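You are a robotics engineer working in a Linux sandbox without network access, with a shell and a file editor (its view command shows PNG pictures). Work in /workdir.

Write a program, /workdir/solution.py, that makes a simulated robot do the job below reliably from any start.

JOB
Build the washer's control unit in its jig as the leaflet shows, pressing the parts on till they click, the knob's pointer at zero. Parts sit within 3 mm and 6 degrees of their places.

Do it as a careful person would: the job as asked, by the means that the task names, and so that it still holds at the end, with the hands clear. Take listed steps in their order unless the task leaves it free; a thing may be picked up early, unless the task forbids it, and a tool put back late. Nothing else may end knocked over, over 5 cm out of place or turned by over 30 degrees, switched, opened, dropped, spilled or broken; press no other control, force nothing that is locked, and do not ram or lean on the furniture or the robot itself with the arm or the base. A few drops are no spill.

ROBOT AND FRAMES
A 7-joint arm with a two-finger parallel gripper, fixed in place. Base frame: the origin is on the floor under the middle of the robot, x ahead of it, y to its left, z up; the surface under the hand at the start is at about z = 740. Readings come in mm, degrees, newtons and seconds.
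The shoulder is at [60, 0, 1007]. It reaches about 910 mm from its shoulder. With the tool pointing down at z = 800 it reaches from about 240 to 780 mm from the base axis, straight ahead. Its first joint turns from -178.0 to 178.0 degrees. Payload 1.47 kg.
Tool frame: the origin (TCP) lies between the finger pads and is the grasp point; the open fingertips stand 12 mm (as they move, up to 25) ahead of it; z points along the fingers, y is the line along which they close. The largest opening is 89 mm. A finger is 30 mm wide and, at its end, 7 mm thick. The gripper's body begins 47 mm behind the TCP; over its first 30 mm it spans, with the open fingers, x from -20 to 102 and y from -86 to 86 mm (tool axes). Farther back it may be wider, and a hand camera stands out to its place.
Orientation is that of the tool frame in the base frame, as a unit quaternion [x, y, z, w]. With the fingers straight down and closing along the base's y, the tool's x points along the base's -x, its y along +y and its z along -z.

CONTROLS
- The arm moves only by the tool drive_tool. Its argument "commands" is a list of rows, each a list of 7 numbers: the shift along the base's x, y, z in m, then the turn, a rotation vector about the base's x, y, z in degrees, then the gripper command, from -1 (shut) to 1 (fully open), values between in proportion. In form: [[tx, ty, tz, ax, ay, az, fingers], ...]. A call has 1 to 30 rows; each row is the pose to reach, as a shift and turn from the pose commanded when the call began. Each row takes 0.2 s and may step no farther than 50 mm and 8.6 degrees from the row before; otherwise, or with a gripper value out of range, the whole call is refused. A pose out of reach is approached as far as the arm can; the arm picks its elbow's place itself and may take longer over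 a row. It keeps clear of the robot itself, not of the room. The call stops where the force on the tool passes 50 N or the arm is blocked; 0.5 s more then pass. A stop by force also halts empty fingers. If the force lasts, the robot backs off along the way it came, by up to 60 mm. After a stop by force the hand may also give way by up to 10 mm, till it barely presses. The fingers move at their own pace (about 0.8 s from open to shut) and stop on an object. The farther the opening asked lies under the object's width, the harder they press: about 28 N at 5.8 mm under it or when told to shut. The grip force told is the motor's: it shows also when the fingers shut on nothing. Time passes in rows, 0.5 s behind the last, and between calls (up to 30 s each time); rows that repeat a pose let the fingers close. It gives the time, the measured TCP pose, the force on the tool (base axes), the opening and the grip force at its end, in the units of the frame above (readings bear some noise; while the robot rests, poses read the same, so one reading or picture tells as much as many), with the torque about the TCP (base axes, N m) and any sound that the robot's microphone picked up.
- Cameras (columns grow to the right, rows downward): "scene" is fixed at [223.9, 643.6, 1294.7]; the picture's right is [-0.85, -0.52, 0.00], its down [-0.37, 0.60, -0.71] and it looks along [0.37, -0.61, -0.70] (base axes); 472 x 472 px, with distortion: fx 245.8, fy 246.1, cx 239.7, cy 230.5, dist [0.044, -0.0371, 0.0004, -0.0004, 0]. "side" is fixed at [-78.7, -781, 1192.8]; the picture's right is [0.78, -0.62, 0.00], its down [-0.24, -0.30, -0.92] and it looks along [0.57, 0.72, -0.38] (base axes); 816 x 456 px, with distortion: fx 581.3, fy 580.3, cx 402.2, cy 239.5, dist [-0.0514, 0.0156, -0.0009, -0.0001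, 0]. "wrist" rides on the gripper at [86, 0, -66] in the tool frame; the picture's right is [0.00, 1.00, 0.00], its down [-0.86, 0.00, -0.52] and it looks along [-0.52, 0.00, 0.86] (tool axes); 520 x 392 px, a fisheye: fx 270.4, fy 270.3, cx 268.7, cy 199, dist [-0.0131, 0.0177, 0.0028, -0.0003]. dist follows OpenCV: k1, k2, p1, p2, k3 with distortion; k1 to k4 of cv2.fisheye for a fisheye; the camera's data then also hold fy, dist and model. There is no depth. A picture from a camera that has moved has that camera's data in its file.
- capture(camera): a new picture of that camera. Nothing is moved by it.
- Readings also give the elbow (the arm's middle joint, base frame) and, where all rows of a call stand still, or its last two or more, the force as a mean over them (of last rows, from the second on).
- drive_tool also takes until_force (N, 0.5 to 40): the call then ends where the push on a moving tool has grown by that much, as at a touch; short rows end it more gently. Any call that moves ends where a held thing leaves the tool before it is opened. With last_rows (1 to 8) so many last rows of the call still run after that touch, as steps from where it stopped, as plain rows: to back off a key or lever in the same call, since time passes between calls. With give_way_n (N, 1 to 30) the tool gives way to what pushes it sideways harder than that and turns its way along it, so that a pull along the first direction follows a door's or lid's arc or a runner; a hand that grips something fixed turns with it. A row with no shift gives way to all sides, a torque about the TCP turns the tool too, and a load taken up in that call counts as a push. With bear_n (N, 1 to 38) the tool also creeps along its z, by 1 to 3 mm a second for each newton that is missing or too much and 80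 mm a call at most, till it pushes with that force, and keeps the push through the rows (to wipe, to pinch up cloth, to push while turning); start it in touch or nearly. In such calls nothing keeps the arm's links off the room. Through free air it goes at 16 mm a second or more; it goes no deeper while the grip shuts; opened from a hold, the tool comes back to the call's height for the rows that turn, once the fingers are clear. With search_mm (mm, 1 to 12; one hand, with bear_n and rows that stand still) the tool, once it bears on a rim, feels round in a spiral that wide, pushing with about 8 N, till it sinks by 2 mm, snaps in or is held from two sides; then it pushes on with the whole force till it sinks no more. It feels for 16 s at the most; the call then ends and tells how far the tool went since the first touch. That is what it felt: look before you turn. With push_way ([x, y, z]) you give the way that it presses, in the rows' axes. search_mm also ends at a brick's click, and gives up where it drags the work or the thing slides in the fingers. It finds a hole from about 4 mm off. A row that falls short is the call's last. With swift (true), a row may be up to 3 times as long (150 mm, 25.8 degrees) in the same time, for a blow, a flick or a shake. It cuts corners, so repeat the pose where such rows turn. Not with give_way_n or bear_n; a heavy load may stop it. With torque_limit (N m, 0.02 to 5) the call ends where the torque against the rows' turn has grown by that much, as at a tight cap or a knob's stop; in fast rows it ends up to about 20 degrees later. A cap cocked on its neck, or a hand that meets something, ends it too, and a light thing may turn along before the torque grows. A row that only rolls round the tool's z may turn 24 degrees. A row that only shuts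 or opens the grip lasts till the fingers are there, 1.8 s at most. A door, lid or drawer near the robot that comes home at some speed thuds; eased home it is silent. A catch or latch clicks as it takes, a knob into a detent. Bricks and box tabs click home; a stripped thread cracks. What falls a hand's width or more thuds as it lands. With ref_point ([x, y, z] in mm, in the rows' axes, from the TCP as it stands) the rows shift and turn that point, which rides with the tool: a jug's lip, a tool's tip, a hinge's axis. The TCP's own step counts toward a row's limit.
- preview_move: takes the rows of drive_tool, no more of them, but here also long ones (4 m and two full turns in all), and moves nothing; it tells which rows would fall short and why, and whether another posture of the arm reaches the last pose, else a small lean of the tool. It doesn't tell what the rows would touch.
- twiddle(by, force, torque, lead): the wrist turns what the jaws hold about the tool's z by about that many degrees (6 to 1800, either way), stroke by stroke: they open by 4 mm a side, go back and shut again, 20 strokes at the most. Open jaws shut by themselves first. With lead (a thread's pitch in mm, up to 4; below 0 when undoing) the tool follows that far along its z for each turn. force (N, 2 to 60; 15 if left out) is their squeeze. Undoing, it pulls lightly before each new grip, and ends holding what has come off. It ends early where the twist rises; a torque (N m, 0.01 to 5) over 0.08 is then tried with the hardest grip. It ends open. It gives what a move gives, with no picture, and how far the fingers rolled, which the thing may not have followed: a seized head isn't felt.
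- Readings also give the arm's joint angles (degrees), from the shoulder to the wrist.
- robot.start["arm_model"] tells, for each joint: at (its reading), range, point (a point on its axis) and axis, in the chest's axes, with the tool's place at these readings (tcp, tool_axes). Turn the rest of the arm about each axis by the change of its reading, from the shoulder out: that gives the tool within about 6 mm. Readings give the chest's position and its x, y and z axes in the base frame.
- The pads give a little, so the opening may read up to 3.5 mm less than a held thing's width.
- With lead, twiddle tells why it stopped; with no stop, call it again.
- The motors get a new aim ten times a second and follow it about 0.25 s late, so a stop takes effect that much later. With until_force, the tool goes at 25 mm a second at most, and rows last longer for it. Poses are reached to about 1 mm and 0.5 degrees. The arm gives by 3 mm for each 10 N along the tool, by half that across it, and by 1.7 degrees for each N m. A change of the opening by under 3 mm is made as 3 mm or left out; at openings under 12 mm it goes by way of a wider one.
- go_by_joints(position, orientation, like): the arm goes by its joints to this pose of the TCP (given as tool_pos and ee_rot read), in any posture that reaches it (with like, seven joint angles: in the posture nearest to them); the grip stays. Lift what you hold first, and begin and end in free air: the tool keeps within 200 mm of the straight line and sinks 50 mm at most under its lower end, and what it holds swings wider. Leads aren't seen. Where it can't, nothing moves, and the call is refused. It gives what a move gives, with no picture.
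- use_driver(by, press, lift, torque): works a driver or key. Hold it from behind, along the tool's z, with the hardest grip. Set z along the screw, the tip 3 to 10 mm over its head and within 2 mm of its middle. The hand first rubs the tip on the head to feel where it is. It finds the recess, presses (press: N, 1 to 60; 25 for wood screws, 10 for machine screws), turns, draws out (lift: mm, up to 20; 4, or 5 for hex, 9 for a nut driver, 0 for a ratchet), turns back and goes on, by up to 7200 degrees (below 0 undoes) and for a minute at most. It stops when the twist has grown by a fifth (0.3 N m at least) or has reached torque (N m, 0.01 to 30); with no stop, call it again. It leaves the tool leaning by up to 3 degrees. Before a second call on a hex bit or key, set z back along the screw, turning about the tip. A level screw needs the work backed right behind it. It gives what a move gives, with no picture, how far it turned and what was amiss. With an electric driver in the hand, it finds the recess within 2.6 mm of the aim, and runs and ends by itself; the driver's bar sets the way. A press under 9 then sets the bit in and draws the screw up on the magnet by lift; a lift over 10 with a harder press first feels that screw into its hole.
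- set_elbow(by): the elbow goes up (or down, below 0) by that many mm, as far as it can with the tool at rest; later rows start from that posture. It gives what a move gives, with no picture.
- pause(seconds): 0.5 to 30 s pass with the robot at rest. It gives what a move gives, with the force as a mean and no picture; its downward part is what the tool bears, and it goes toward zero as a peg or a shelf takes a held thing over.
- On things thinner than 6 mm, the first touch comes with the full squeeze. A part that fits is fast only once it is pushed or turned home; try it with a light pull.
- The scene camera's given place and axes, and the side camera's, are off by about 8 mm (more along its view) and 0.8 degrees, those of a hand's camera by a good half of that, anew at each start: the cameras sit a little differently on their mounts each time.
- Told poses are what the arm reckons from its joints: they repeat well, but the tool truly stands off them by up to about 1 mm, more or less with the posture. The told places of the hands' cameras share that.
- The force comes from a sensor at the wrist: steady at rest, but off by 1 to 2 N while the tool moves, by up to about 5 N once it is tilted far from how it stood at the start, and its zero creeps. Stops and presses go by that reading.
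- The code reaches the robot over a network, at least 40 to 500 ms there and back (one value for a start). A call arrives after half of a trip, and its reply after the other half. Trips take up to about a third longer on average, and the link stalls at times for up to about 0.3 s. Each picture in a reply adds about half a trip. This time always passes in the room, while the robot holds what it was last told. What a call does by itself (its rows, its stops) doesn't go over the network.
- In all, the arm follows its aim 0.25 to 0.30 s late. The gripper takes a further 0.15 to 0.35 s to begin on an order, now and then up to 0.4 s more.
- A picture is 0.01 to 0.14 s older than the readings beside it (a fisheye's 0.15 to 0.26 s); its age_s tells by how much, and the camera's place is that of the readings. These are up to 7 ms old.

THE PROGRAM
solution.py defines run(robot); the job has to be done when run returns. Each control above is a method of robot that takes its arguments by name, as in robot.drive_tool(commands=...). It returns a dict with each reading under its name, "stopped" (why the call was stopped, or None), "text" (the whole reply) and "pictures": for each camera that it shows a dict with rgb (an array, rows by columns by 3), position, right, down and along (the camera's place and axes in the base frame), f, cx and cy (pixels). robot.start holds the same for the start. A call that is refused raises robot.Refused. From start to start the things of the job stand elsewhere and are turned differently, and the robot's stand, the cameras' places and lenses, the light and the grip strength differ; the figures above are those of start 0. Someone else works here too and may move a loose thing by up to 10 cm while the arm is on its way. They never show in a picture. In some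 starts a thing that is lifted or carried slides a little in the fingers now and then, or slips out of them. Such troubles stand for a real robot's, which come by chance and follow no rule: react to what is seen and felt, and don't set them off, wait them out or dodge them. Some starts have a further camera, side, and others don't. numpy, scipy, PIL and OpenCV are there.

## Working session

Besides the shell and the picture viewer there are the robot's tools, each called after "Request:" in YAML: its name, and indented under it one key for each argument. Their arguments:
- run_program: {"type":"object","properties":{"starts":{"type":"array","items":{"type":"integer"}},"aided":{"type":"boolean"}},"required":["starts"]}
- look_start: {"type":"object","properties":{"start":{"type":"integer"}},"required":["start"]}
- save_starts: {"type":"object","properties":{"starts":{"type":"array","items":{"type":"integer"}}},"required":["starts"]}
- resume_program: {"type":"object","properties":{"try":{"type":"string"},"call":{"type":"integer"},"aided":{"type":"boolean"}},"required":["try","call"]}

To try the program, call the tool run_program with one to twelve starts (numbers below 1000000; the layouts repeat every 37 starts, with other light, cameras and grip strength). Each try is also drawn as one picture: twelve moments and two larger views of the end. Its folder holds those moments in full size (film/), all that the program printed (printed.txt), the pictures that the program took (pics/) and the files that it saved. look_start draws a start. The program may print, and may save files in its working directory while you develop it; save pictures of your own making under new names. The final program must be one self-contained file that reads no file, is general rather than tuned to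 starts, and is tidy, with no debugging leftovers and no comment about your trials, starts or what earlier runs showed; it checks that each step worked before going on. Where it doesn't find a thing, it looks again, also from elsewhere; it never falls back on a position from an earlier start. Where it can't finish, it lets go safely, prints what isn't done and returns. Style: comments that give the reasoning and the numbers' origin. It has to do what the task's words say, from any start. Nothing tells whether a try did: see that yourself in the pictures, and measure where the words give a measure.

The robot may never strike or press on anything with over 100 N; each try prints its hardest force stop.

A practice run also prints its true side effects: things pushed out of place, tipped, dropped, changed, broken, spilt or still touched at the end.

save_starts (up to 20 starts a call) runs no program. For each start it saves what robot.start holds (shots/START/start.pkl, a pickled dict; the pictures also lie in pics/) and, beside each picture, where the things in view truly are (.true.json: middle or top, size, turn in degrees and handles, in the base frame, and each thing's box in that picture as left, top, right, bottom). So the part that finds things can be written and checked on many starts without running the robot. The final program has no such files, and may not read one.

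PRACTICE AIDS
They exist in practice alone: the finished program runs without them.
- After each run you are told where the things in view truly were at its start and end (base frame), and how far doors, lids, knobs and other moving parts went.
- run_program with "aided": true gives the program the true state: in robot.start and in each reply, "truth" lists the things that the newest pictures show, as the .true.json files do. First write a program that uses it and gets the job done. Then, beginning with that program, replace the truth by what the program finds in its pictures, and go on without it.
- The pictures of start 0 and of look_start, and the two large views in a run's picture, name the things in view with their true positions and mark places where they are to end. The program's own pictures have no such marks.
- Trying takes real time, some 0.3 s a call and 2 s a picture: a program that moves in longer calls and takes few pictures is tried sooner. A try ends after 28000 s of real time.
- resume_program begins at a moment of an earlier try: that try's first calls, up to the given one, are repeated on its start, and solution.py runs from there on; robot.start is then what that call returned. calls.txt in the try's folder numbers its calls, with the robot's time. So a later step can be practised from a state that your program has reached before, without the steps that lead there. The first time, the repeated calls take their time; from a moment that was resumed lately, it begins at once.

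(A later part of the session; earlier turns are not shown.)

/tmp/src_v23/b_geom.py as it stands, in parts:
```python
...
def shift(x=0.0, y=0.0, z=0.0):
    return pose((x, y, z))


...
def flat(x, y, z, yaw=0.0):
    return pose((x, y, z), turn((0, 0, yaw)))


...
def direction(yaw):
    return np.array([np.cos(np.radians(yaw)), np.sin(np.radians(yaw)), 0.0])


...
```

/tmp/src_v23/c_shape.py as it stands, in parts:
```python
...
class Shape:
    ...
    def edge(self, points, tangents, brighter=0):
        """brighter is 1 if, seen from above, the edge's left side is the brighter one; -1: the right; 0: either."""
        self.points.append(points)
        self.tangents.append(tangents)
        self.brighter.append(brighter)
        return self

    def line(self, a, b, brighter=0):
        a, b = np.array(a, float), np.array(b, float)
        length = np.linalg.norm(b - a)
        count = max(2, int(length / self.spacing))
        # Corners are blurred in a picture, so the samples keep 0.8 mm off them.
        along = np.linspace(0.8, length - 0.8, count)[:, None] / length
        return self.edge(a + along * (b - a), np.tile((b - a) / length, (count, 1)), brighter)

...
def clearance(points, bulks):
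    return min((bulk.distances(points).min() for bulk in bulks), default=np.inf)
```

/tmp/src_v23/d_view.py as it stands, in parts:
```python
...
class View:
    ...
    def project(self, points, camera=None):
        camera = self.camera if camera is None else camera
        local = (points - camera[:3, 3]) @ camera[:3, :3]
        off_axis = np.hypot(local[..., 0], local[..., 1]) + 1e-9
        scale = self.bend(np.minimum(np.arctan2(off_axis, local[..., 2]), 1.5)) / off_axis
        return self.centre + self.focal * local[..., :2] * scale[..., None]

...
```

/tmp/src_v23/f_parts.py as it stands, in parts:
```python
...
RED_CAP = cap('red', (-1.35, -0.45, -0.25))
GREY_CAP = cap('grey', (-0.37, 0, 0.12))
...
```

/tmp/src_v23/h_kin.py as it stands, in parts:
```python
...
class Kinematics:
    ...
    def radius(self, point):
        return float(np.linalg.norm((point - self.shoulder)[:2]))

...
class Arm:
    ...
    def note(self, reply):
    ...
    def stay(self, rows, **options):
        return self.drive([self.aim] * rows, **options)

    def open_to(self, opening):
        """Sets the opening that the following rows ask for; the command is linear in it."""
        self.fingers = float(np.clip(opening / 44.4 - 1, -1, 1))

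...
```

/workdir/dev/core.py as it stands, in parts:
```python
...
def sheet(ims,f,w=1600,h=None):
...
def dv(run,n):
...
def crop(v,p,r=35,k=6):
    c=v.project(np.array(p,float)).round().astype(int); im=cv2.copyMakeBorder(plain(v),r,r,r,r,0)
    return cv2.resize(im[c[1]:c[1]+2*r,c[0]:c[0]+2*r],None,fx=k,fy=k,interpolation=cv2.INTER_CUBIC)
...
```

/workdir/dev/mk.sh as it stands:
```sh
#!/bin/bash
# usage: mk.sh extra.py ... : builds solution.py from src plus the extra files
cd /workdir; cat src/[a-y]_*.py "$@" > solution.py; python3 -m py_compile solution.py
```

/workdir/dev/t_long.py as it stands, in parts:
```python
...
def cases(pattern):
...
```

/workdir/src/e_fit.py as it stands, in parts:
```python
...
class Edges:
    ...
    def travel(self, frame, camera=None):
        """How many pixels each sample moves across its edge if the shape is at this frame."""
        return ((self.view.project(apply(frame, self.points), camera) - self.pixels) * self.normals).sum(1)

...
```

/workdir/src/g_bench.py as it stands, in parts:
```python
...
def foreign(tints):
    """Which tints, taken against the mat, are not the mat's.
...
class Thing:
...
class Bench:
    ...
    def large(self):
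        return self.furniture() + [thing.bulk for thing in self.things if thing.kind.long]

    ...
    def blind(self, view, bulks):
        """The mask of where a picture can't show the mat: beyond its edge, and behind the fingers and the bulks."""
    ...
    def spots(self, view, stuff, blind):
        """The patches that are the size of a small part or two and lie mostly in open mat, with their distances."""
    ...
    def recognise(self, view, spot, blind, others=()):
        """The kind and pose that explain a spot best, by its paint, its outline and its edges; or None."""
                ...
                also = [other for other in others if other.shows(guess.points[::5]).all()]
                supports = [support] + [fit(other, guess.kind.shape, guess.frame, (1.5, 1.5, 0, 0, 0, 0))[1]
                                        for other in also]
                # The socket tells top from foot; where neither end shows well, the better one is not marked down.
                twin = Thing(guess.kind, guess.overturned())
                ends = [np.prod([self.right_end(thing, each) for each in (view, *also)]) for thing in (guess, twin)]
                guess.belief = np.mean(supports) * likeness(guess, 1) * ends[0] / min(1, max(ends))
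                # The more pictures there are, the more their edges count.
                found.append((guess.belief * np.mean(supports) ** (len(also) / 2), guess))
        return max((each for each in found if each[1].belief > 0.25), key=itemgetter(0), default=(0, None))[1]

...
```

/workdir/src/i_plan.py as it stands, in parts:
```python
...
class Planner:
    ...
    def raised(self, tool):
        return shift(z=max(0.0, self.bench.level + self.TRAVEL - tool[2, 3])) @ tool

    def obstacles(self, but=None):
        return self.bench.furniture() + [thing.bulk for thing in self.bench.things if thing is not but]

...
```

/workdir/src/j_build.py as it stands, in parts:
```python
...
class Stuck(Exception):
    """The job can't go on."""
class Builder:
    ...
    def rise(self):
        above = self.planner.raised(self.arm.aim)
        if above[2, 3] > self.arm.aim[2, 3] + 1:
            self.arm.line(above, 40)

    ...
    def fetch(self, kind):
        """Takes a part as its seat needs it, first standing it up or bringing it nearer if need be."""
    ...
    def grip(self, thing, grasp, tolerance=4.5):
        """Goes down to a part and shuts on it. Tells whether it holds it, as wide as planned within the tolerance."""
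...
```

```bash
cd /workdir && cat > dev/exp4.py <<'E'


# ---- experiment: how far do round parts go when they fall onto the mat?
def _truth(b):
    r = b.arm.robot.capture(camera='scene'); b.arm.calls += 1; T = r.get('truth') or []; T = T['things'] if isinstance(T, dict) else T
    return [t for t in T if t['name'] in ('red button cap', 'grey button cap') and t['centre'][2] > 700]
def _exp(self, step):
    arm, bench = self.arm, self.bench
    rng = np.random.default_rng(int(abs(bench.jig[0, 3] * 1000))); n = int(rng.integers(6)); out = open('drops.txt', 'w')
    conds = [(122, 200), (70, 200), (45, 200), (122, 60), (70, 60), (45, 60)]
    while arm.reply['clock'] < 1300:
        T = [t for t in _truth(self) if self.kinematics.radius(np.array(t['centre'])) < 800 and t['centre'][2] < 749]
        if not T: break
        t = min(T, key=lambda t: (20 < t['tilt'] < 160) + rng.random() * .5 + (self.kinematics.radius(np.array(t['centre'])) > 680) * .7)
        kind = RED_CAP if 'red' in t['name'] else GREY_CAP
        thing = Thing(kind, flat(*t['centre'][:2], bench.level), 0.9, 400)
        others = [Thing(RED_CAP if 'red' in u['name'] else GREY_CAP, flat(*u['centre'][:2], bench.level), 0, 400) for u in T if u is not t]
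        bench.things = [o for o in bench.things if o.kind not in (RED_CAP, GREY_CAP)] + others + [thing]
        try:
            plan = None if 20 < t['tilt'] < 160 else self.planner.plan(thing, arm.joints)
            if plan and plan[0].use == 'seat':
                arm.open_to(plan[0].opening)
                if not (self.travel(self.planner.raised(plan[0].tool)) and self.grip(thing, plan[0])): continue
            else:
                self.tumbled.add(kind); self.fetch(kind)
            h, v = conds[n % 6]; n += 1
            here = arm.aim[:3, 3]; best = None
            for yaw in rng.uniform(0, 360, 40):
                p = here + direction(yaw) * v * .9; p[2] = bench.level + 8
                s = min(clearance(p[None], self.planner.obstacles()), 70) + min(-(p[:2] @ bench.edge[:, :2].T + bench.edge[:, 2]).max(), 250) / 3 - max(0, self.kinematics.radius(here + direction(yaw) * v * 1.2) - 620)
                if best is None or s > best[0]: best = (s, yaw)
            d = direction(best[1]); arm.line(shift(z=h) @ arm.aim, 40); start = arm.aim[:3, 3].copy()
            before = _truth(self)
            rows = [[*(min(k, 6) * d * v / 5000), 0, 0, 0, -1 if k < 3 else 0] for k in range(1, 9)]
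            arm.load = self.held = None
            arm.note(arm.robot.drive_tool(commands=[[float(x) for x in r] for r in rows])); arm.aim = arm.tool; arm.open_to(44)
            self.rise(); arm.note(arm.robot.pause(seconds=3.0)); after = _truth(self)
            if len(after) and any(min(np.linalg.norm(np.array(u['centre']) - w['centre']) for w in before) > 3 and 20 < u['tilt'] < 160 for u in after):
                arm.note(arm.robot.pause(seconds=5.0)); after = _truth(self)
            new = [u for u in after if u['name'] == t['name'] and min([99] + [np.linalg.norm(np.array(u['centre']) - w['centre']) for w in before]) > 3]
            rel = start + d * v * .55
            print(h, v, *((round(float((np.array(new[0]['centre']) - rel) @ d)), round(float((np.array(new[0]['centre']) - rel) @ direction(best[1] + 90))), new[0]['tilt']) if new else (999, 0, 90)), file=out, flush=True)
        except Dropped:
            self.held = arm.load = None; self.rise(); arm.stay(10)
        except Stuck:
            break
    raise Stuck('experiment over')
Builder.build = _exp
E
dev/mk.sh dev/debug.py dev/exp4.py
```

```text
(no output)
```

Request:
run_program:
  starts: [0,3,8,9,10,12]
  aided: true

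```text
start 0: the program ran to its end; ended at 1331 s after 811 calls; force stops 0; side effects: none; picture: runs/029_start0/film.png
truly, at the start (base frame, mm): unit housing middle [369.0, 383.0, 748.0], turned -81.0 degrees; circuit board middle [633.0, 288.0, 750.0], turned -90.0 degrees; purple capacitor middle [289.0, -95.0, 749.0], turned -39.0 degrees; selector switch middle [383.0, -198.0, 751.0], turned -52.0 degrees; display module middle [331.0, -402.0, 748.0], turned 121.0 degrees; buzzer middle [374.0, -265.0, 748.0], turned 59.0 degrees; relay middle [277.0, 116.0, 748.0], turned 42.0 degrees; relay middle [512.0, -169.0, 748.0], turned 64.0 degrees; relay middle [549.0, -402.0, 748.0], turned -109.0 degrees; fascia middle [520.0, 349.0, 753.0], turned -78.0 degrees; display bezel middle [443.0, -296.0, 744.0], turned -121.0 degrees; dial ring middle [314.0, -34.0, 744.0], turned 108.0 degrees; programme knob middle [459.0, -219.0, 752.0], turned 119.0 degrees; red button cap middle [431.0, -166.0, 746.0], turned -44.0 degrees; grey button cap middle [582.0, -118.0, 746.0], turned -96.0 degrees; grey button cap middle [313.0, 19.0, 746.0], turned -167.0 degrees
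truly, at the end (base frame, mm): unit housing middle [369.0, 383.0, 748.0], turned -81.0 degrees; circuit board middle [633.0, 288.0, 750.0], turned -90.0 degrees; purple capacitor middle [289.0, -95.0, 749.0], turned -39.0 degrees; selector switch middle [383.0, -198.0, 751.0], turned -52.0 degrees; display module middle [331.0, -402.0, 748.0], turned 121.0 degrees; buzzer middle [374.0, -265.0, 748.0], turned 59.0 degrees; relay middle [277.0, 116.0, 748.0], turned 42.0 degrees; relay middle [512.0, -169.0, 748.0], turned 64.0 degrees; relay middle [549.0, -402.0, 748.0], turned -109.0 degrees; fascia middle [520.0, 349.0, 753.0], turned -78.0 degrees; display bezel middle [443.0, -296.0, 744.0], turned -121.0 degrees; dial ring middle [314.0, -34.0, 744.0], turned 108.0 degrees; programme knob middle [459.0, -219.0, 752.0], turned 119.0 degrees; red button cap middle [594.0, -70.0, 746.0], turned -117.0 degrees; grey button cap middle [616.0, 406.0, 749.0], turned 114.0 degrees; grey button cap middle [581.0, -258.0, 747.0], turned 20.0 degrees
Stopped: experiment over. Not fitted: housing, circuit board, capacitor, selector switch, display module, buzzer, relay, relay, relay, fascia, dial ring, display bezel, programme knob, red cap, grey cap, grey cap, grey cap, green cap

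start 3: the program ran to its end; ended at 1409 s after 863 calls; force stops 0; side effects: none; picture: runs/029_start3/film.png
truly, at the start (base frame, mm): unit housing middle [428.0, 497.0, 748.0], turned -78.0 degrees; circuit board middle [533.0, 459.0, 750.0], turned -91.0 degrees; purple capacitor middle [705.0, 137.0, 749.0], turned -167.0 degrees; selector switch middle [397.0, 127.0, 751.0], turned -164.0 degrees; display module middle [695.0, 73.0, 748.0], turned 133.0 degrees; buzzer middle [506.0, -182.0, 748.0], turned 77.0 degrees; relay middle [449.0, 190.0, 748.0], turned -92.0 degrees; relay middle [530.0, -99.0, 748.0], turned 34.0 degrees; relay middle [613.0, -78.0, 748.0], turned -44.0 degrees; fascia middle [662.0, 430.0, 753.0], turned -112.0 degrees; display bezel middle [448.0, -130.0, 744.0], turned 180.0 degrees; dial ring middle [575.0, -372.0, 744.0], turned 77.0 degrees; programme knob middle [425.0, 66.0, 752.0], turned 113.0 degrees; red button cap middle [650.0, 255.0, 746.0], turned 92.0 degrees; grey button cap middle [370.0, -37.0, 746.0], turned 104.0 degrees; grey button cap middle [742.0, -166.0, 746.0], turned -50.0 degrees
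truly, at the end (base frame, mm): unit housing middle [428.0, 497.0, 748.0], turned -78.0 degrees; circuit board middle [533.0, 459.0, 750.0], turned -91.0 degrees; purple capacitor middle [705.0, 137.0, 749.0], turned -167.0 degrees; selector switch middle [397.0, 127.0, 751.0], turned -164.0 degrees; display module middle [695.0, 73.0, 748.0], turned 133.0 degrees; buzzer middle [506.0, -182.0, 748.0], turned 77.0 degrees; relay middle [449.0, 190.0, 748.0], turned -92.0 degrees; relay middle [530.0, -99.0, 748.0], turned 34.0 degrees; relay middle [612.0, -81.0, 748.0], turned -39.0 degrees; fascia middle [662.0, 430.0, 753.0], turned -112.0 degrees; display bezel middle [448.0, -130.0, 744.0], turned 180.0 degrees; dial ring middle [575.0, -372.0, 744.0], turned 77.0 degrees; programme knob middle [425.0, 66.0, 752.0], turned 113.0 degrees; red button cap middle [754.0, 47.0, 747.0], turned 100.0 degrees; grey button cap middle [599.0, -64.0, 747.0], turned 178.0 degrees; grey button cap middle [534.0, -198.0, 747.0], turned -95.0 degrees
Stopped: experiment over. Not fitted: housing, circuit board, capacitor, selector switch, display module, buzzer, relay, relay, relay, fascia, dial ring, display bezel, programme knob, red cap, grey cap, grey cap, grey cap, green cap

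start 8: the program ran to its end; ended at 1331 s after 757 calls; force stops 0; side effects: none; picture: runs/029_start8/film.png
truly, at the start (base frame, mm): unit housing middle [365.0, 544.0, 748.0], turned -92.0 degrees; circuit board middle [394.0, 277.0, 750.0], turned 6.0 degrees; purple capacitor middle [586.0, -347.0, 749.0], turned -17.0 degrees; selector switch middle [340.0, 185.0, 751.0], turned 148.0 degrees; display module middle [338.0, -69.0, 748.0], turned 94.0 degrees; buzzer middle [546.0, -195.0, 748.0], turned 40.0 degrees; relay middle [323.0, 128.0, 748.0], turned -107.0 degrees; relay middle [393.0, -399.0, 748.0], turned -84.0 degrees; relay middle [612.0, 30.0, 748.0], turned 76.0 degrees; fascia middle [607.0, 468.0, 753.0], turned 32.0 degrees; display bezel middle [599.0, -92.0, 744.0], turned -50.0 degrees; dial ring middle [296.0, 73.0, 744.0], turned 5.0 degrees; programme knob middle [735.0, -257.0, 752.0], turned 38.0 degrees; red button cap middle [380.0, -308.0, 746.0], turned 169.0 degrees; grey button cap middle [339.0, -440.0, 746.0], turned 109.0 degrees; grey button cap middle [536.0, 78.0, 746.0], turned -162.0 degrees
truly, at the end (base frame, mm): unit housing middle [365.0, 544.0, 748.0], turned -92.0 degrees; circuit board middle [394.0, 277.0, 750.0], turned 6.0 degrees; purple capacitor middle [586.0, -347.0, 749.0], turned -17.0 degrees; selector switch middle [340.0, 185.0, 751.0], turned 148.0 degrees; display module middle [338.0, -69.0, 748.0], turned 94.0 degrees; buzzer middle [546.0, -195.0, 748.0], turned 40.0 degrees; relay middle [323.0, 128.0, 748.0], turned -107.0 degrees; relay middle [393.0, -399.0, 748.0], turned -84.0 degrees; relay middle [612.0, 30.0, 748.0], turned 76.0 degrees; fascia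 middle [607.0, 468.0, 753.0], turned 32.0 degrees; display bezel middle [598.0, -92.0, 744.0], turned -51.0 degrees; dial ring middle [296.0, 73.0, 744.0], turned 5.0 degrees; programme knob middle [735.0, -257.0, 752.0], turned 38.0 degrees; red button cap middle [510.0, -321.0, 747.0], turned 134.0 degrees; grey button cap middle [430.0, -259.0, 746.0], turned -113.0 degrees; grey button cap middle [563.0, 82.0, 747.0], turned 173.0 degrees
Stopped: experiment over. Not fitted: housing, circuit board, capacitor, selector switch, display module, buzzer, relay, relay, relay, fascia, dial ring, display bezel, programme knob, red cap, grey cap, grey cap, grey cap, green cap

start 9: the program ran to its end; ended at 1321 s after 769 calls; force stops 0; side effects: none; picture: runs/029_start9/film.png
truly, at the start (base frame, mm): unit housing middle [323.0, 525.0, 748.0], turned -105.0 degrees; circuit board middle [447.0, 475.0, 750.0], turned -91.0 degrees; purple capacitor middle [457.0, -84.0, 749.0], turned 144.0 degrees; selector switch middle [591.0, 99.0, 751.0], turned -84.0 degrees; display module middle [333.0, -160.0, 748.0], turned -72.0 degrees; buzzer middle [529.0, -291.0, 748.0], turned 58.0 degrees; relay middle [580.0, 158.0, 748.0], turned -112.0 degrees; relay middle [595.0, -25.0, 748.0], turned -133.0 degrees; relay middle [438.0, -248.0, 748.0], turned -162.0 degrees; fascia middle [682.0, 479.0, 753.0], turned 63.0 degrees; display bezel middle [692.0, -174.0, 744.0], turned 51.0 degrees; dial ring middle [307.0, -65.0, 744.0], turned 34.0 degrees; programme knob middle [619.0, -85.0, 752.0], turned -44.0 degrees; red button cap middle [374.0, -343.0, 746.0], turned -101.0 degrees; grey button cap middle [465.0, -170.0, 746.0],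 turned 85.0 degrees; grey button cap middle [288.0, 31.0, 746.0], turned 86.0 degrees
truly, at the end (base frame, mm): unit housing middle [323.0, 525.0, 748.0], turned -105.0 degrees; circuit board middle [447.0, 475.0, 750.0], turned -91.0 degrees; purple capacitor middle [457.0, -84.0, 749.0], turned 144.0 degrees; selector switch middle [591.0, 99.0, 751.0], turned -84.0 degrees; display module middle [333.0, -160.0, 748.0], turned -72.0 degrees; buzzer middle [529.0, -291.0, 748.0], turned 58.0 degrees; relay middle [580.0, 158.0, 748.0], turned -112.0 degrees; relay middle [595.0, -25.0, 748.0], turned -133.0 degrees; relay middle [438.0, -248.0, 748.0], turned -162.0 degrees; fascia middle [682.0, 479.0, 753.0], turned 63.0 degrees; display bezel middle [692.0, -174.0, 744.0], turned 51.0 degrees; dial ring middle [307.0, -65.0, 744.0], turned 34.0 degrees; programme knob middle [619.0, -85.0, 752.0], turned -44.0 degrees; red button cap middle [582.0, -118.0, 747.0], turned 127.0 degrees; grey button cap middle [616.0, -203.0, 747.0], turned -110.0 degrees; grey button cap middle [458.0, -182.0, 747.0], turned 123.0 degrees
Stopped: experiment over. Not fitted: housing, circuit board, capacitor, selector switch, display module, buzzer, relay, relay, relay, fascia, dial ring, display bezel, programme knob, red cap, grey cap, grey cap, grey cap, green cap

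start 10: the program ran to its end; ended at 1540 s after 1036 calls; force stops 0; side effects: none; picture: runs/029_start10/film.png
truly, at the start (base frame, mm): unit housing middle [296.0, 332.0, 748.0], turned -85.0 degrees; circuit board middle [434.0, 314.0, 750.0], turned -84.0 degrees; purple capacitor middle [299.0, 35.0, 749.0], turned 15.0 degrees; selector switch middle [589.0, -138.0, 751.0], turned 150.0 degrees; display module middle [408.0, -434.0, 748.0], turned 150.0 degrees; buzzer middle [407.0, -186.0, 748.0], turned 55.0 degrees; relay middle [355.0, -209.0, 748.0], turned -35.0 degrees; relay middle [412.0, -357.0, 748.0], turned -90.0 degrees; relay middle [349.0, -62.0, 748.0], turned -16.0 degrees; fascia middle [543.0, 299.0, 753.0], turned -85.0 degrees; display bezel middle [526.0, -415.0, 744.0], turned 148.0 degrees; dial ring middle [289.0, -317.0, 744.0], turned 43.0 degrees; programme knob middle [582.0, -317.0, 752.0], turned -43.0 degrees; red button cap middle [331.0, -131.0, 746.0], turned 95.0 degrees; grey button cap middle [462.0, -253.0, 746.0], turned -29.0 degrees; grey button cap middle [541.0, -164.0, 746.0], turned -130.0 degrees
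truly, at the end (base frame, mm): unit housing middle [296.0, 332.0, 748.0], turned -85.0 degrees; circuit board middle [434.0, 314.0, 750.0], turned -84.0 degrees; purple capacitor middle [299.0, 35.0, 749.0], turned 15.0 degrees; selector switch middle [588.0, -138.0, 751.0], turned 145.0 degrees; display module middle [408.0, -434.0, 748.0], turned 150.0 degrees; buzzer middle [407.0, -186.0, 748.0], turned 55.0 degrees; relay middle [355.0, -209.0, 748.0], turned -35.0 degrees; relay middle [412.0, -357.0, 748.0], turned -90.0 degrees; relay middle [349.0, -62.0, 748.0], turned -16.0 degrees; fascia middle [543.0, 299.0, 753.0], turned -85.0 degrees; display bezel middle [526.0, -415.0, 744.0], turned 148.0 degrees; dial ring middle [289.0, -317.0, 744.0], turned 43.0 degrees; programme knob middle [582.0, -317.0, 752.0], turned -43.0 degrees; red button cap middle [542.0, -279.0, 747.0], turned -40.0 degrees; grey button cap middle [654.0, -156.0, 747.0], turned -120.0 degrees; grey button cap middle [566.0, -305.0, 746.0], turned -73.0 degrees
Stopped: experiment over. Not fitted: housing, circuit board, capacitor, selector switch, display module, buzzer, relay, relay, relay, fascia, dial ring, display bezel, programme knob, red cap, grey cap, grey cap, grey cap, green cap

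start 12: the program ran to its end; ended at 1441 s after 788 calls; force stops 0; side effects: none; picture: runs/029_start12/film.png
truly, at the start (base frame, mm): unit housing middle [58.0, 476.0, 748.0], turned 123.0 degrees; circuit board middle [132.0, 559.0, 750.0], turned -42.0 degrees; purple capacitor middle [276.0, 229.0, 749.0], turned 4.0 degrees; selector switch middle [254.0, 308.0, 751.0], turned -139.0 degrees; display module middle [680.0, 147.0, 748.0], turned 139.0 degrees; buzzer middle [580.0, 142.0, 748.0], turned 155.0 degrees; relay middle [362.0, 76.0, 748.0], turned -166.0 degrees; relay middle [760.0, 49.0, 748.0], turned -62.0 degrees; relay middle [463.0, 39.0, 748.0], turned -40.0 degrees; fascia middle [227.0, 613.0, 753.0], turned -51.0 degrees; display bezel middle [541.0, -61.0, 744.0], turned -140.0 degrees; dial ring middle [392.0, 172.0, 744.0], turned 49.0 degrees; programme knob middle [449.0, 93.0, 752.0], turned -145.0 degrees; red button cap middle [319.0, 271.0, 746.0], turned 67.0 degrees; grey button cap middle [600.0, 114.0, 746.0], turned -150.0 degrees; grey button cap middle [617.0, 69.0, 746.0], turned 29.0 degrees
truly, at the end (base frame, mm): unit housing middle [58.0, 476.0, 748.0], turned 123.0 degrees; circuit board middle [132.0, 559.0, 750.0], turned -42.0 degrees; purple capacitor middle [276.0, 229.0, 749.0], turned 4.0 degrees; selector switch middle [254.0, 308.0, 751.0], turned -139.0 degrees; display module middle [681.0, 147.0, 748.0], turned 139.0 degrees; buzzer middle [580.0, 142.0, 748.0], turned 155.0 degrees; relay middle [362.0, 76.0, 748.0], turned -166.0 degrees; relay middle [760.0, 49.0, 748.0], turned -62.0 degrees; relay middle [463.0, 39.0, 748.0], turned -40.0 degrees; fascia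 middle [227.0, 613.0, 753.0], turned -51.0 degrees; display bezel middle [541.0, -61.0, 744.0], turned -140.0 degrees; dial ring middle [392.0, 172.0, 744.0], turned 49.0 degrees; programme knob middle [448.0, 93.0, 752.0], turned -145.0 degrees; red button cap middle [409.0, 355.0, 754.0], turned 73.0 degrees; grey button cap middle [609.0, 124.0, 747.0], turned -173.0 degrees; grey button cap middle [762.0, -30.0, 747.0], turned -159.0 degrees
Stopped: experiment over. Not fitted: housing, circuit board, capacitor, selector switch, display module, buzzer, relay, relay, relay, fascia, dial ring, display bezel, programme knob, red cap, grey cap, grey cap, grey cap, green cap
```

```bash
cd /workdir && cat runs/029*/drops.txt | python3 -c "
import sys,numpy as np
D=np.array([l.split() for l in sys.stdin],float)
for h in (122,70,45):
  for v in (200,60):
    d=D[(D[:,0]==h)&(D[:,1]==v)]; r=np.sort(np.hypot(d[:,2],d[:,3])).astype(int)
    print(h,v,len(d),'lying',((d[:,4]>20)&(d[:,4]<160)).sum(),'inv',(d[:,4]>160).sum(),r.tolist())
"; for r in runs/029*; do echo $r $(grep -c examined $r/log.txt) $(grep -c "bad grip" $r/log.txt) $(grep -c DROP $r/log.txt) $(grep -c "no plan" $r/log.txt); done
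```

```text
122 200 30 lying 8 inv 7 [3, 14, 15, 15, 20, 22, 25, 27, 27, 28, 33, 34, 34, 34, 38, 40, 40, 46, 46, 48, 50, 61, 91, 100, 105, 139, 148, 172, 201, 424]
122 60 31 lying 5 inv 4 [2, 2, 3, 6, 6, 6, 6, 7, 7, 8, 8, 10, 11, 11, 11, 12, 12, 13, 13, 13, 14, 14, 15, 39, 56, 60, 78, 104, 177, 179, 184]
70 200 31 lying 8 inv 3 [1, 3, 6, 10, 13, 14, 14, 17, 20, 22, 26, 30, 34, 35, 36, 38, 38, 42, 43, 44, 45, 46, 48, 97, 98, 101, 128, 150, 155, 178, 198]
70 60 31 lying 3 inv 6 [2, 2, 3, 4, 4, 4, 5, 5, 5, 5, 6, 6, 7, 7, 7, 7, 8, 8, 9, 9, 11, 12, 14, 17, 18, 19, 31, 34, 42, 139, 155]
45 200 31 lying 6 inv 6 [1, 4, 5, 7, 8, 9, 10, 12, 13, 13, 15, 16, 22, 24, 25, 27, 28, 28, 30, 31, 33, 34, 35, 36, 38, 38, 43, 55, 56, 57, 94]
45 60 31 lying 9 inv 4 [1, 1, 1, 2, 4, 4, 4, 4, 5, 5, 5, 6, 7, 8, 10, 10, 10, 11, 11, 13, 13, 14, 17, 25, 40, 40, 40, 43, 90, 94, 148]
runs/029_start0 17 0 0 0
runs/029_start10 22 2 0 14
runs/029_start12 21 2 0 0
runs/029_start3 22 6 0 0
runs/029_start8 12 2 0 0
runs/029_start9 10 5 0 0
```

```bash
cd /workdir; for r in runs/029_start3 runs/029_start9; do grep -B3 "bad grip" $r/log.txt | grep -E "seen|gripped|examined" | cut -c1-170 | head -24; echo; done; grep -B3 -m2 "no plan" runs/029_start10/log.txt | cut -c1-170
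```

```text
1213.1 c734 v99 seen grey cap <grey cap [598.4 -64.2] 0 b=0.50> (<seat yaw -225 lean 0/0> None)
1219.1 c737 v99 gripped 18.90 14.10 27.50 [0.07 0.33 0.19]
1241.8 c753 v104 seen grey cap <grey cap [598.5 -64.1] 0 b=0.53> (<seat yaw -225 lean 0/0> None)
1247.3 c756 v104 gripped 18.90 14.10 27.90 [-0.02  0.68 -0.01]
1269.8 c772 v109 seen grey cap <grey cap [598.5 -64. ] 0 b=0.56> (<seat yaw -225 lean 0/0> None)
1275.5 c775 v109 gripped 18.90 14.10 27.90 [-0.03  0.15 -0.01]
1296.1 c791 v114 seen grey cap <grey cap [596.9 -64.4] 0 b=0.39> (<seat yaw -45 lean 0/0> None)
1301.8 c794 v114 gripped 18.90 14.10 28.20 [ 0.16 -0.05  0.19]
1325.9 c810 v119 seen grey cap <grey cap [596.8 -64.1] 0 b=0.44> (<seat yaw -45 lean 0/0> None)
1331.4 c813 v119 gripped 16.60 14.10 27.60 [ 0.23 -0.04  0.39]
1357.5 c829 v124 seen grey cap <grey cap [597.5 -62.9] 0 b=0.57> (<seat yaw -225 lean 0/0> None)
1363.2 c832 v124 gripped 16.60 14.10 27.90 [-0.05 -0.01  0.19]

 715.4 c429 v21 examined 3 <red cap [ 500.7 -200.7] 0 b=0.52>
 727.6 c432 v22 seen red cap <red cap [ 501.5 -199.6] 0 b=0.50> (<seat yaw -180 lean 0/0> None)
 735.0 c435 v22 gripped 11.90 14.10 27.70 [-0.25  0.06 -0.81]
 754.1 c448 v26 examined 3 <red cap [ 498.9 -201.4] 0 b=0.55>
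 760.0 c451 v27 seen red cap <red cap [ 499.7 -200.2] 0 b=0.46> (<seat yaw -180 lean 0/0> None)
 766.4 c454 v27 gripped 11.90 14.10 27.90 [-0.14 -0.23  0.19]
 795.0 c470 v32 seen red cap <red cap [ 500.  -202.2] 0 b=0.59> (<seat yaw 15 lean 0/0> None)
 799.2 c473 v33 seen red cap <red cap [ 499.6 -201. ] 0 b=0.52> (<seat yaw 30 lean 0/0> None)
 806.1 c476 v33 gripped 16.10 14.10 28.20 [-0.15 -0.02 -0.01]
 822.7 c489 v37 examined 3 <red cap [ 499.4 -201.6] 0 b=0.55>
 828.6 c492 v38 seen red cap <red cap [ 499.5 -200.5] 0 b=0.49> (<seat yaw -180 lean 0/0> None)
 834.9 c495 v38 gripped 11.90 14.10 27.90 [-0.12 -0.06 -0.01]
 853.9 c508 v42 examined 3 <red cap [ 499.  -202.6] 0 b=0.56>
 859.8 c511 v43 seen red cap <red cap [ 499.6 -200.9] 0 b=0.50> (<seat yaw -180 lean 0/0> None)
 866.2 c514 v43 gripped 11.90 14.10 27.70 [-0.05 -0.11 -0.21]

1181.4 c796 v61 seen grey cap None None
1196.2 c806 v65 examined 3 <grey cap [526.7 -58.3] 0 b=0.54>
1203.3 c809 v66 seen grey cap <grey cap [522. -53.] -47 LYING b=0.46> None
1203.3 c809 v66 NOTE no plan <grey cap [522. -53.] -47 LYING b=0.46>
1211.3 c815 v68 looked round (<grey cap [ 658.  -159.2] 151 LYING b=0.61> <grey cap [526.4 -56.9] 0 b=0.53>)
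1226.0 c825 v72 examined 3 <grey cap [521.8 -53.3] -41 LYING b=0.50>
1226.0 c825 v72 NOTE no plan <grey cap [521.8 -53.3] -41 LYING b=0.50>
```

```bash
cd /workdir && cat > dev/t_rest.py <<'E'
"""How often is a fallen part's rest read rightly? t_rest.py PATTERN"""
import re,glob,pickle,sys,numpy as np,collections
C=collections.Counter(); cases=[]
for run in sorted(glob.glob('/workdir/runs/'+sys.argv[1])):
    L=open(run+'/log.txt').read().splitlines(); prev=''
    for l in L:
        m=re.search(r' v(\d+) (examined \d|seen [a-z ]+?) <([a-z ]+) \[(.*?)\] (-?\d+) (LYING )?b=([\d.]+)',l)
        if not m: continue
        n=int(m.group(1)); T=pickle.load(open(f'{run}/v{n:03d}.pkl','rb'))['truth']; T=T['things'] if isinstance(T,dict) else T
        xy=np.array(m.group(4).split(),float); t=min(T,key=lambda t:np.linalg.norm(np.array(t['centre'][:2])-xy))
        if np.linalg.norm(np.array(t['centre'][:2])-xy)>15: continue
        tr='up' if t['tilt']<20 else 'inv' if t['tilt']>160 else 'side'
        key=(m.group(2).split()[0],m.group(3),tr,'LYING' if m.group(6) else 'up'); C[key]+=1
        if (tr=='up')!=(not m.group(6)): cases.append((run.split('/')[-1],n,m.group(2)[:4],tr,t['centre'],m.group(7)))
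for k in sorted(C): print(k,C[k])
for c in cases: print(*c)
E
timeout 250 python3 dev/t_rest.py '029*' | head -90
```

```text
('examined', 'grey cap', 'inv', 'LYING') 4
('examined', 'grey cap', 'inv', 'up') 1
('examined', 'grey cap', 'side', 'LYING') 34
('examined', 'grey cap', 'side', 'up') 14
('examined', 'grey cap', 'up', 'up') 19
('examined', 'red cap', 'inv', 'up') 1
('examined', 'red cap', 'side', 'LYING') 9
('examined', 'red cap', 'side', 'up') 4
('examined', 'red cap', 'up', 'up') 4
('seen', 'grey cap', 'inv', 'LYING') 4
('seen', 'grey cap', 'side', 'LYING') 41
('seen', 'grey cap', 'side', 'up') 17
('seen', 'grey cap', 'up', 'up') 19
('seen', 'red cap', 'inv', 'LYING') 2
('seen', 'red cap', 'side', 'LYING') 7
('seen', 'red cap', 'side', 'up') 9
('seen', 'red cap', 'up', 'up') 4
029_start0 42 seen side [584.0, 130.0, 747.0] 0.49
029_start10 23 seen side [592.0, -97.0, 747.0] 0.47
029_start10 29 seen side [593.0, -97.0, 747.0] 0.46
029_start10 58 exam inv [566.0, -305.0, 746.0] 0.51
029_start12 61 exam side [639.0, 155.0, 747.0] 0.45
029_start12 62 seen side [639.0, 155.0, 747.0] 0.46
029_start12 76 exam side [593.0, 90.0, 747.0] 0.45
029_start12 78 seen side [593.0, 90.0, 747.0] 0.53
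029_start12 88 seen side [559.0, 40.0, 747.0] 0.54
029_start12 107 exam side [640.0, 246.0, 747.0] 0.47
029_start12 108 seen side [640.0, 246.0, 747.0] 0.50
029_start12 112 exam side [560.0, 155.0, 747.0] 0.52
029_start3 61 exam side [453.0, -242.0, 747.0] 0.43
029_start3 98 exam side [598.0, -66.0, 747.0] 0.53
029_start3 99 seen side [598.0, -66.0, 747.0] 0.50
029_start3 103 exam side [598.0, -66.0, 747.0] 0.58
029_start3 104 seen side [598.0, -66.0, 747.0] 0.53
029_start3 108 exam side [598.0, -66.0, 747.0] 0.52
029_start3 109 seen side [598.0, -66.0, 747.0] 0.56
029_start3 113 exam side [598.0, -64.0, 747.0] 0.50
029_start3 114 seen side [598.0, -64.0, 747.0] 0.39
029_start3 118 exam side [598.0, -64.0, 747.0] 0.48
029_start3 119 seen side [598.0, -64.0, 747.0] 0.44
029_start3 123 exam side [597.0, -65.0, 747.0] 0.47
029_start3 124 seen side [597.0, -65.0, 747.0] 0.57
029_start3 128 exam side [599.0, -64.0, 747.0] 0.55
029_start3 129 seen side [484.0, -86.0, 747.0] 0.44
029_start3 130 seen side [484.0, -86.0, 747.0] 0.54
029_start8 21 exam side [292.0, -313.0, 747.0] 0.45
029_start8 23 seen side [292.0, -313.0, 747.0] 0.51
029_start8 48 seen side [524.0, -161.0, 747.0] 0.61
029_start8 59 seen side [479.0, -169.0, 747.0] 0.58
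029_start8 60 seen side [479.0, -169.0, 747.0] 0.57
029_start8 69 exam side [517.0, -148.0, 747.0] 0.45
029_start8 70 seen side [517.0, -148.0, 747.0] 0.48
029_start9 21 exam side [502.0, -200.0, 747.0] 0.52
029_start9 22 seen side [502.0, -200.0, 747.0] 0.50
029_start9 26 exam side [500.0, -200.0, 747.0] 0.55
029_start9 27 seen side [500.0, -200.0, 747.0] 0.46
029_start9 32 seen side [500.0, -200.0, 747.0] 0.59
029_start9 33 seen side [500.0, -200.0, 747.0] 0.52
029_start9 37 exam side [500.0, -201.0, 747.0] 0.55
029_start9 38 seen side [500.0, -201.0, 747.0] 0.49
029_start9 42 exam side [500.0, -201.0, 747.0] 0.56
029_start9 43 seen side [500.0, -201.0, 747.0] 0.50
029_start9 56 exam inv [667.0, -156.0, 746.0] 0.77
```

```bash
cd /workdir && cat > tmp/a.py <<'E'
exec(open('/workdir/dev/core.py').read())
ims=[]
for run,ns,c in (('029_start3',(96,97,98,99),(598,-66,747)),('029_start9',(19,20,21,22),(502,-200,747)),('029_start12',(59,60,61,62),(639,155,747)),('029_start8',(67,68,69,70),(517,-148,747))):
    for n in ns:
        v=dv(run,n); ims.append(crop(v,c,r=22,k=8))
sheet(ims,'/workdir/tmp/a.png',w=1420)
E
timeout 100 python3 tmp/a.py
```

```text
(no output)
```

View /workdir/tmp/a.png

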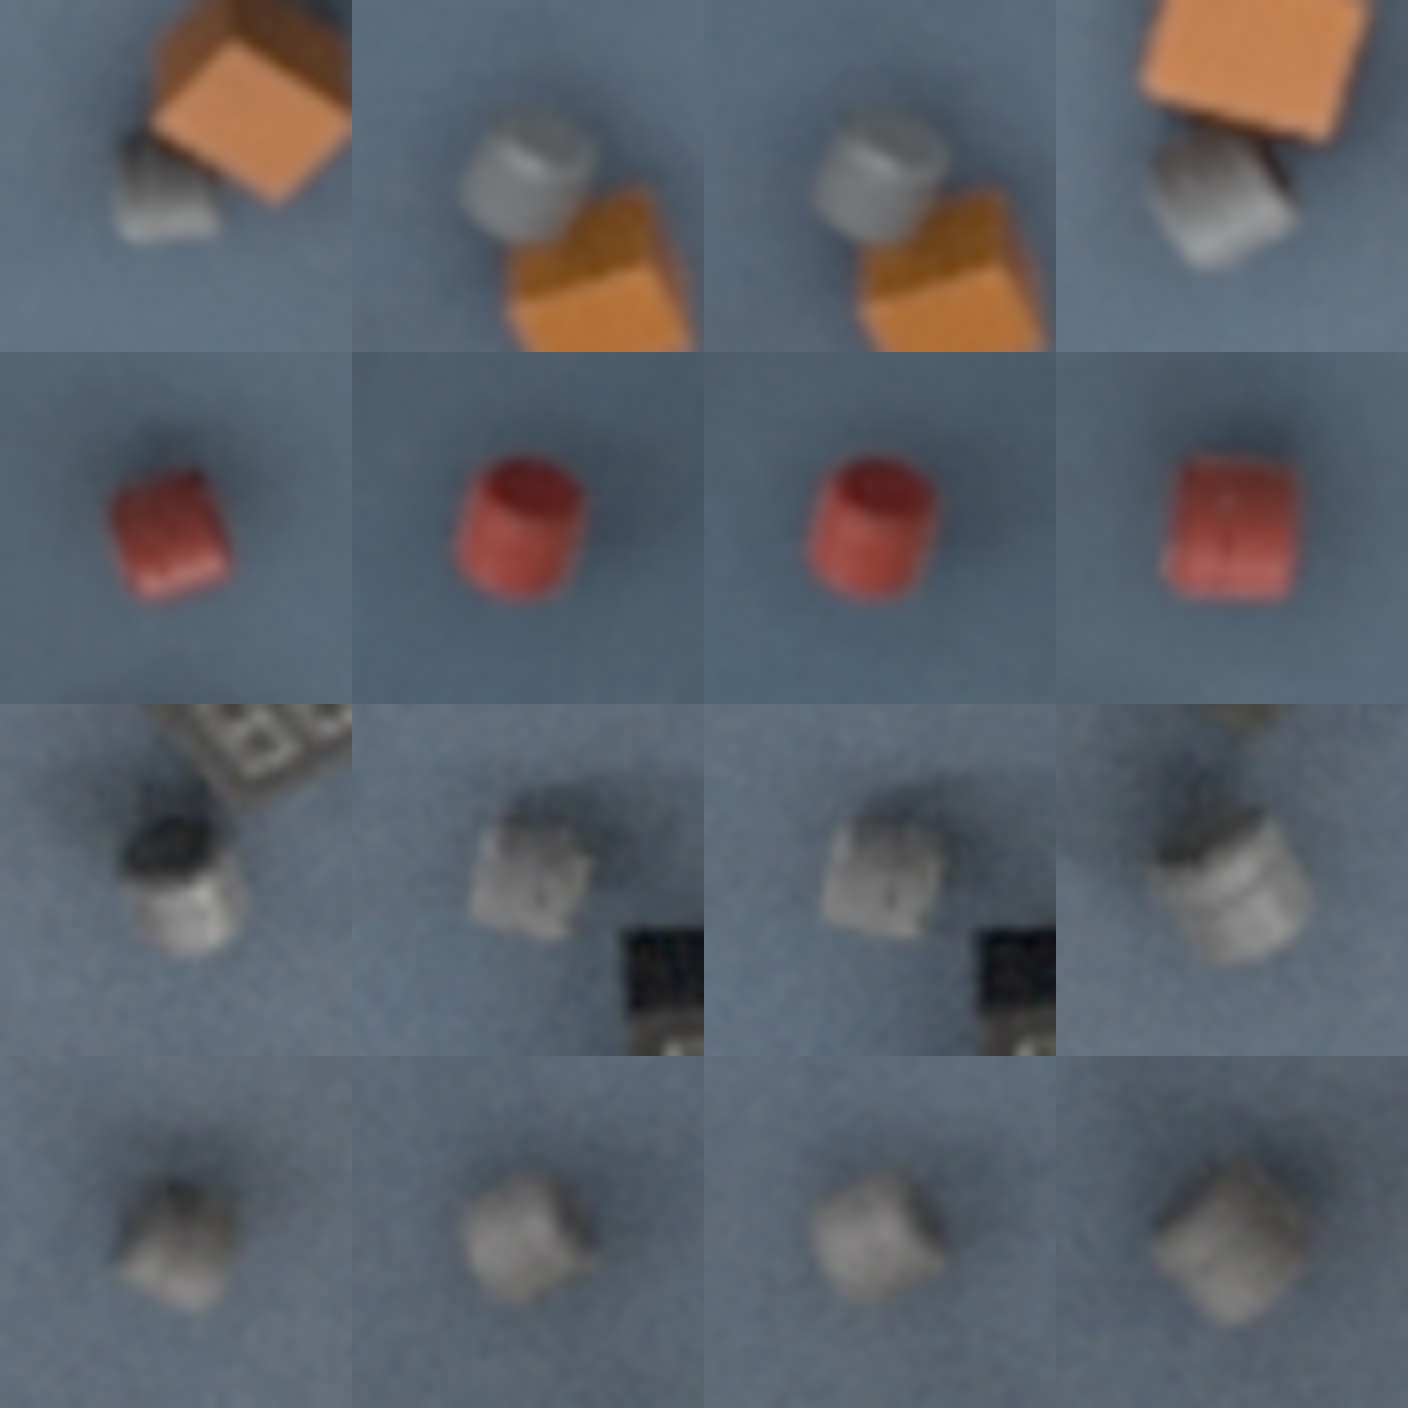

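```bash
cd /workdir && cat > tmp/a.py <<'E'
exec(open('/workdir/dev/core.py').read())
import inspect
src=open('/workdir/src/g_bench.py').read()
src=src.replace("                found.append((guess.belief *","                print('   ',guess.kind.name,guess.frame[:3,2].round(1),'cover',round(score,2),'sup',np.round(supports,2),'ends',np.round(ends,2),'belief',round(guess.belief,2),'total',round(guess.belief * np.mean(supports) ** (len(also) / 2),3))\n                found.append((guess.belief *")
exec(src)
for run,ns,c in (('029_start9',(19,20,22),(502,-200,747)),('029_start12',(59,60,62),(639,155,747)),('029_start8',(67,68,70),(517,-148,747))):
    vs=[dv(run,n) for n in ns]; v=vs[-1]; b=v.bench
    stuff=foreign(v.tints); blind=b.blind(v,b.large()); print(run)
    for spot,d in b.spots(v,stuff&~blind,blind):
        px=v.project(np.array(c,float)).round().astype(int)
        if spot[px[1],px[0]]: b.recognise(v,spot,blind,vs[:-1])
E
timeout 100 python3 tmp/a.py | sort -s -k1,1 | grep -vE "buzzer|capac" | head -70
```

```text
    green cap [0. 0. 1.] cover 0.57 sup [0.5  0.59 0.56] ends [1.   0.06] belief 0.31 total 0.17
    green cap [ 0. -0. -1.] cover 0.43 sup [0.42 0.5  0.47] ends [0.06 1.  ] belief 0.01 total 0.006
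    green cap [0.9 0.4 0. ] cover 0.42 sup [0.62 0.63 0.6 ] ends [0.5  0.42] belief 0.27 total 0.165
    green cap [-0.9 -0.5  0. ] cover 0.43 sup [0.56 0.6  0.66] ends [0.72 0.55] belief 0.26 total 0.161
    green cap [0.9 0.5 0. ] cover 0.44 sup [0.63 0.67 0.62] ends [0.6  0.47] belief 0.28 total 0.181
    green cap [0. 0. 1.] cover 0.58 sup [0.47 0.6  0.58] ends [1.   0.06] belief 0.31 total 0.174
    green cap [-0.8  0.5  0. ] cover 0.43 sup [0.51 0.52 0.37] ends [0.43 0.32] belief 0.21 total 0.098
    green cap [ 0.8 -0.6  0. ] cover 0.44 sup [0.44 0.52 0.36] ends [0.34 0.4 ] belief 0.16 total 0.072
    grey cap [0. 0. 1.] cover 0.84 sup [0.5  0.59 0.56] ends [1.   0.06] belief 0.45 total 0.25
    grey cap [ 0. -0. -1.] cover 0.63 sup [0.42 0.5  0.47] ends [0.06 1.  ] belief 0.02 total 0.008
    grey cap [-1.  -0.3  0. ] cover 0.61 sup [0.56 0.57 0.55] ends [0.45 0.36] belief 0.35 total 0.198
    grey cap [0.9 0.4 0. ] cover 0.62 sup [0.62 0.63 0.6 ] ends [0.5  0.42] belief 0.39 total 0.243
    grey cap [-0.9 -0.5  0. ] cover 0.64 sup [0.56 0.6  0.66] ends [0.72 0.55] belief 0.39 total 0.236
    grey cap [0.9 0.5 0. ] cover 0.64 sup [0.63 0.67 0.62] ends [0.6  0.47] belief 0.41 total 0.266
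    grey cap [0. 0. 1.] cover 0.87 sup [0.47 0.6  0.58] ends [1.   0.06] belief 0.47 total 0.262
    grey cap [ 0. -0. -1.] cover 0.64 sup [0.44 0.5  0.42] ends [0.06 1.  ] belief 0.02 total 0.008
    grey cap [-0.5 -0.9  0. ] cover 0.65 sup [0.5  0.52 0.59] ends [0.38 1.  ] belief 0.13 total 0.071
    grey cap [-0.8 -0.6  0. ] cover 0.65 sup [0.55 0.65 0.58] ends [0.17 1.  ] belief 0.07 total 0.039
    grey cap [-0.8  0.5  0. ] cover 0.65 sup [0.51 0.52 0.37] ends [0.43 0.32] belief 0.31 total 0.147
    grey cap [ 0.8 -0.6  0. ] cover 0.67 sup [0.44 0.52 0.36] ends [0.34 0.4 ] belief 0.25 total 0.108
    red cap [0. 0. 1.] cover 0.91 sup [0.52 0.47 0.71] ends [1.   0.06] belief 0.51 total 0.288
    red cap [ 0. -0. -1.] cover 0.68 sup [0.35 0.4  0.66] ends [0.06 1.  ] belief 0.02 total 0.01
    red cap [-0.1 -1.   0. ] cover 0.63 sup [0.63 0.56 0.65] ends [0.89 0.69] belief 0.4 total 0.247
    red cap [0.1 1.  0. ] cover 0.66 sup [0.55 0.69 0.77] ends [0.71 0.76] belief 0.42 total 0.281
    red cap [ 1. -0.  0.] cover 0.68 sup [0.54 0.41 0.49] ends [1.   0.17] belief 0.33 total 0.158
    red cap [-1.   0.1  0. ] cover 0.69 sup [0.72 0.57 0.46] ends [0.17 1.  ] belief 0.07 total 0.04
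029_start12
029_start8
029_start9
```

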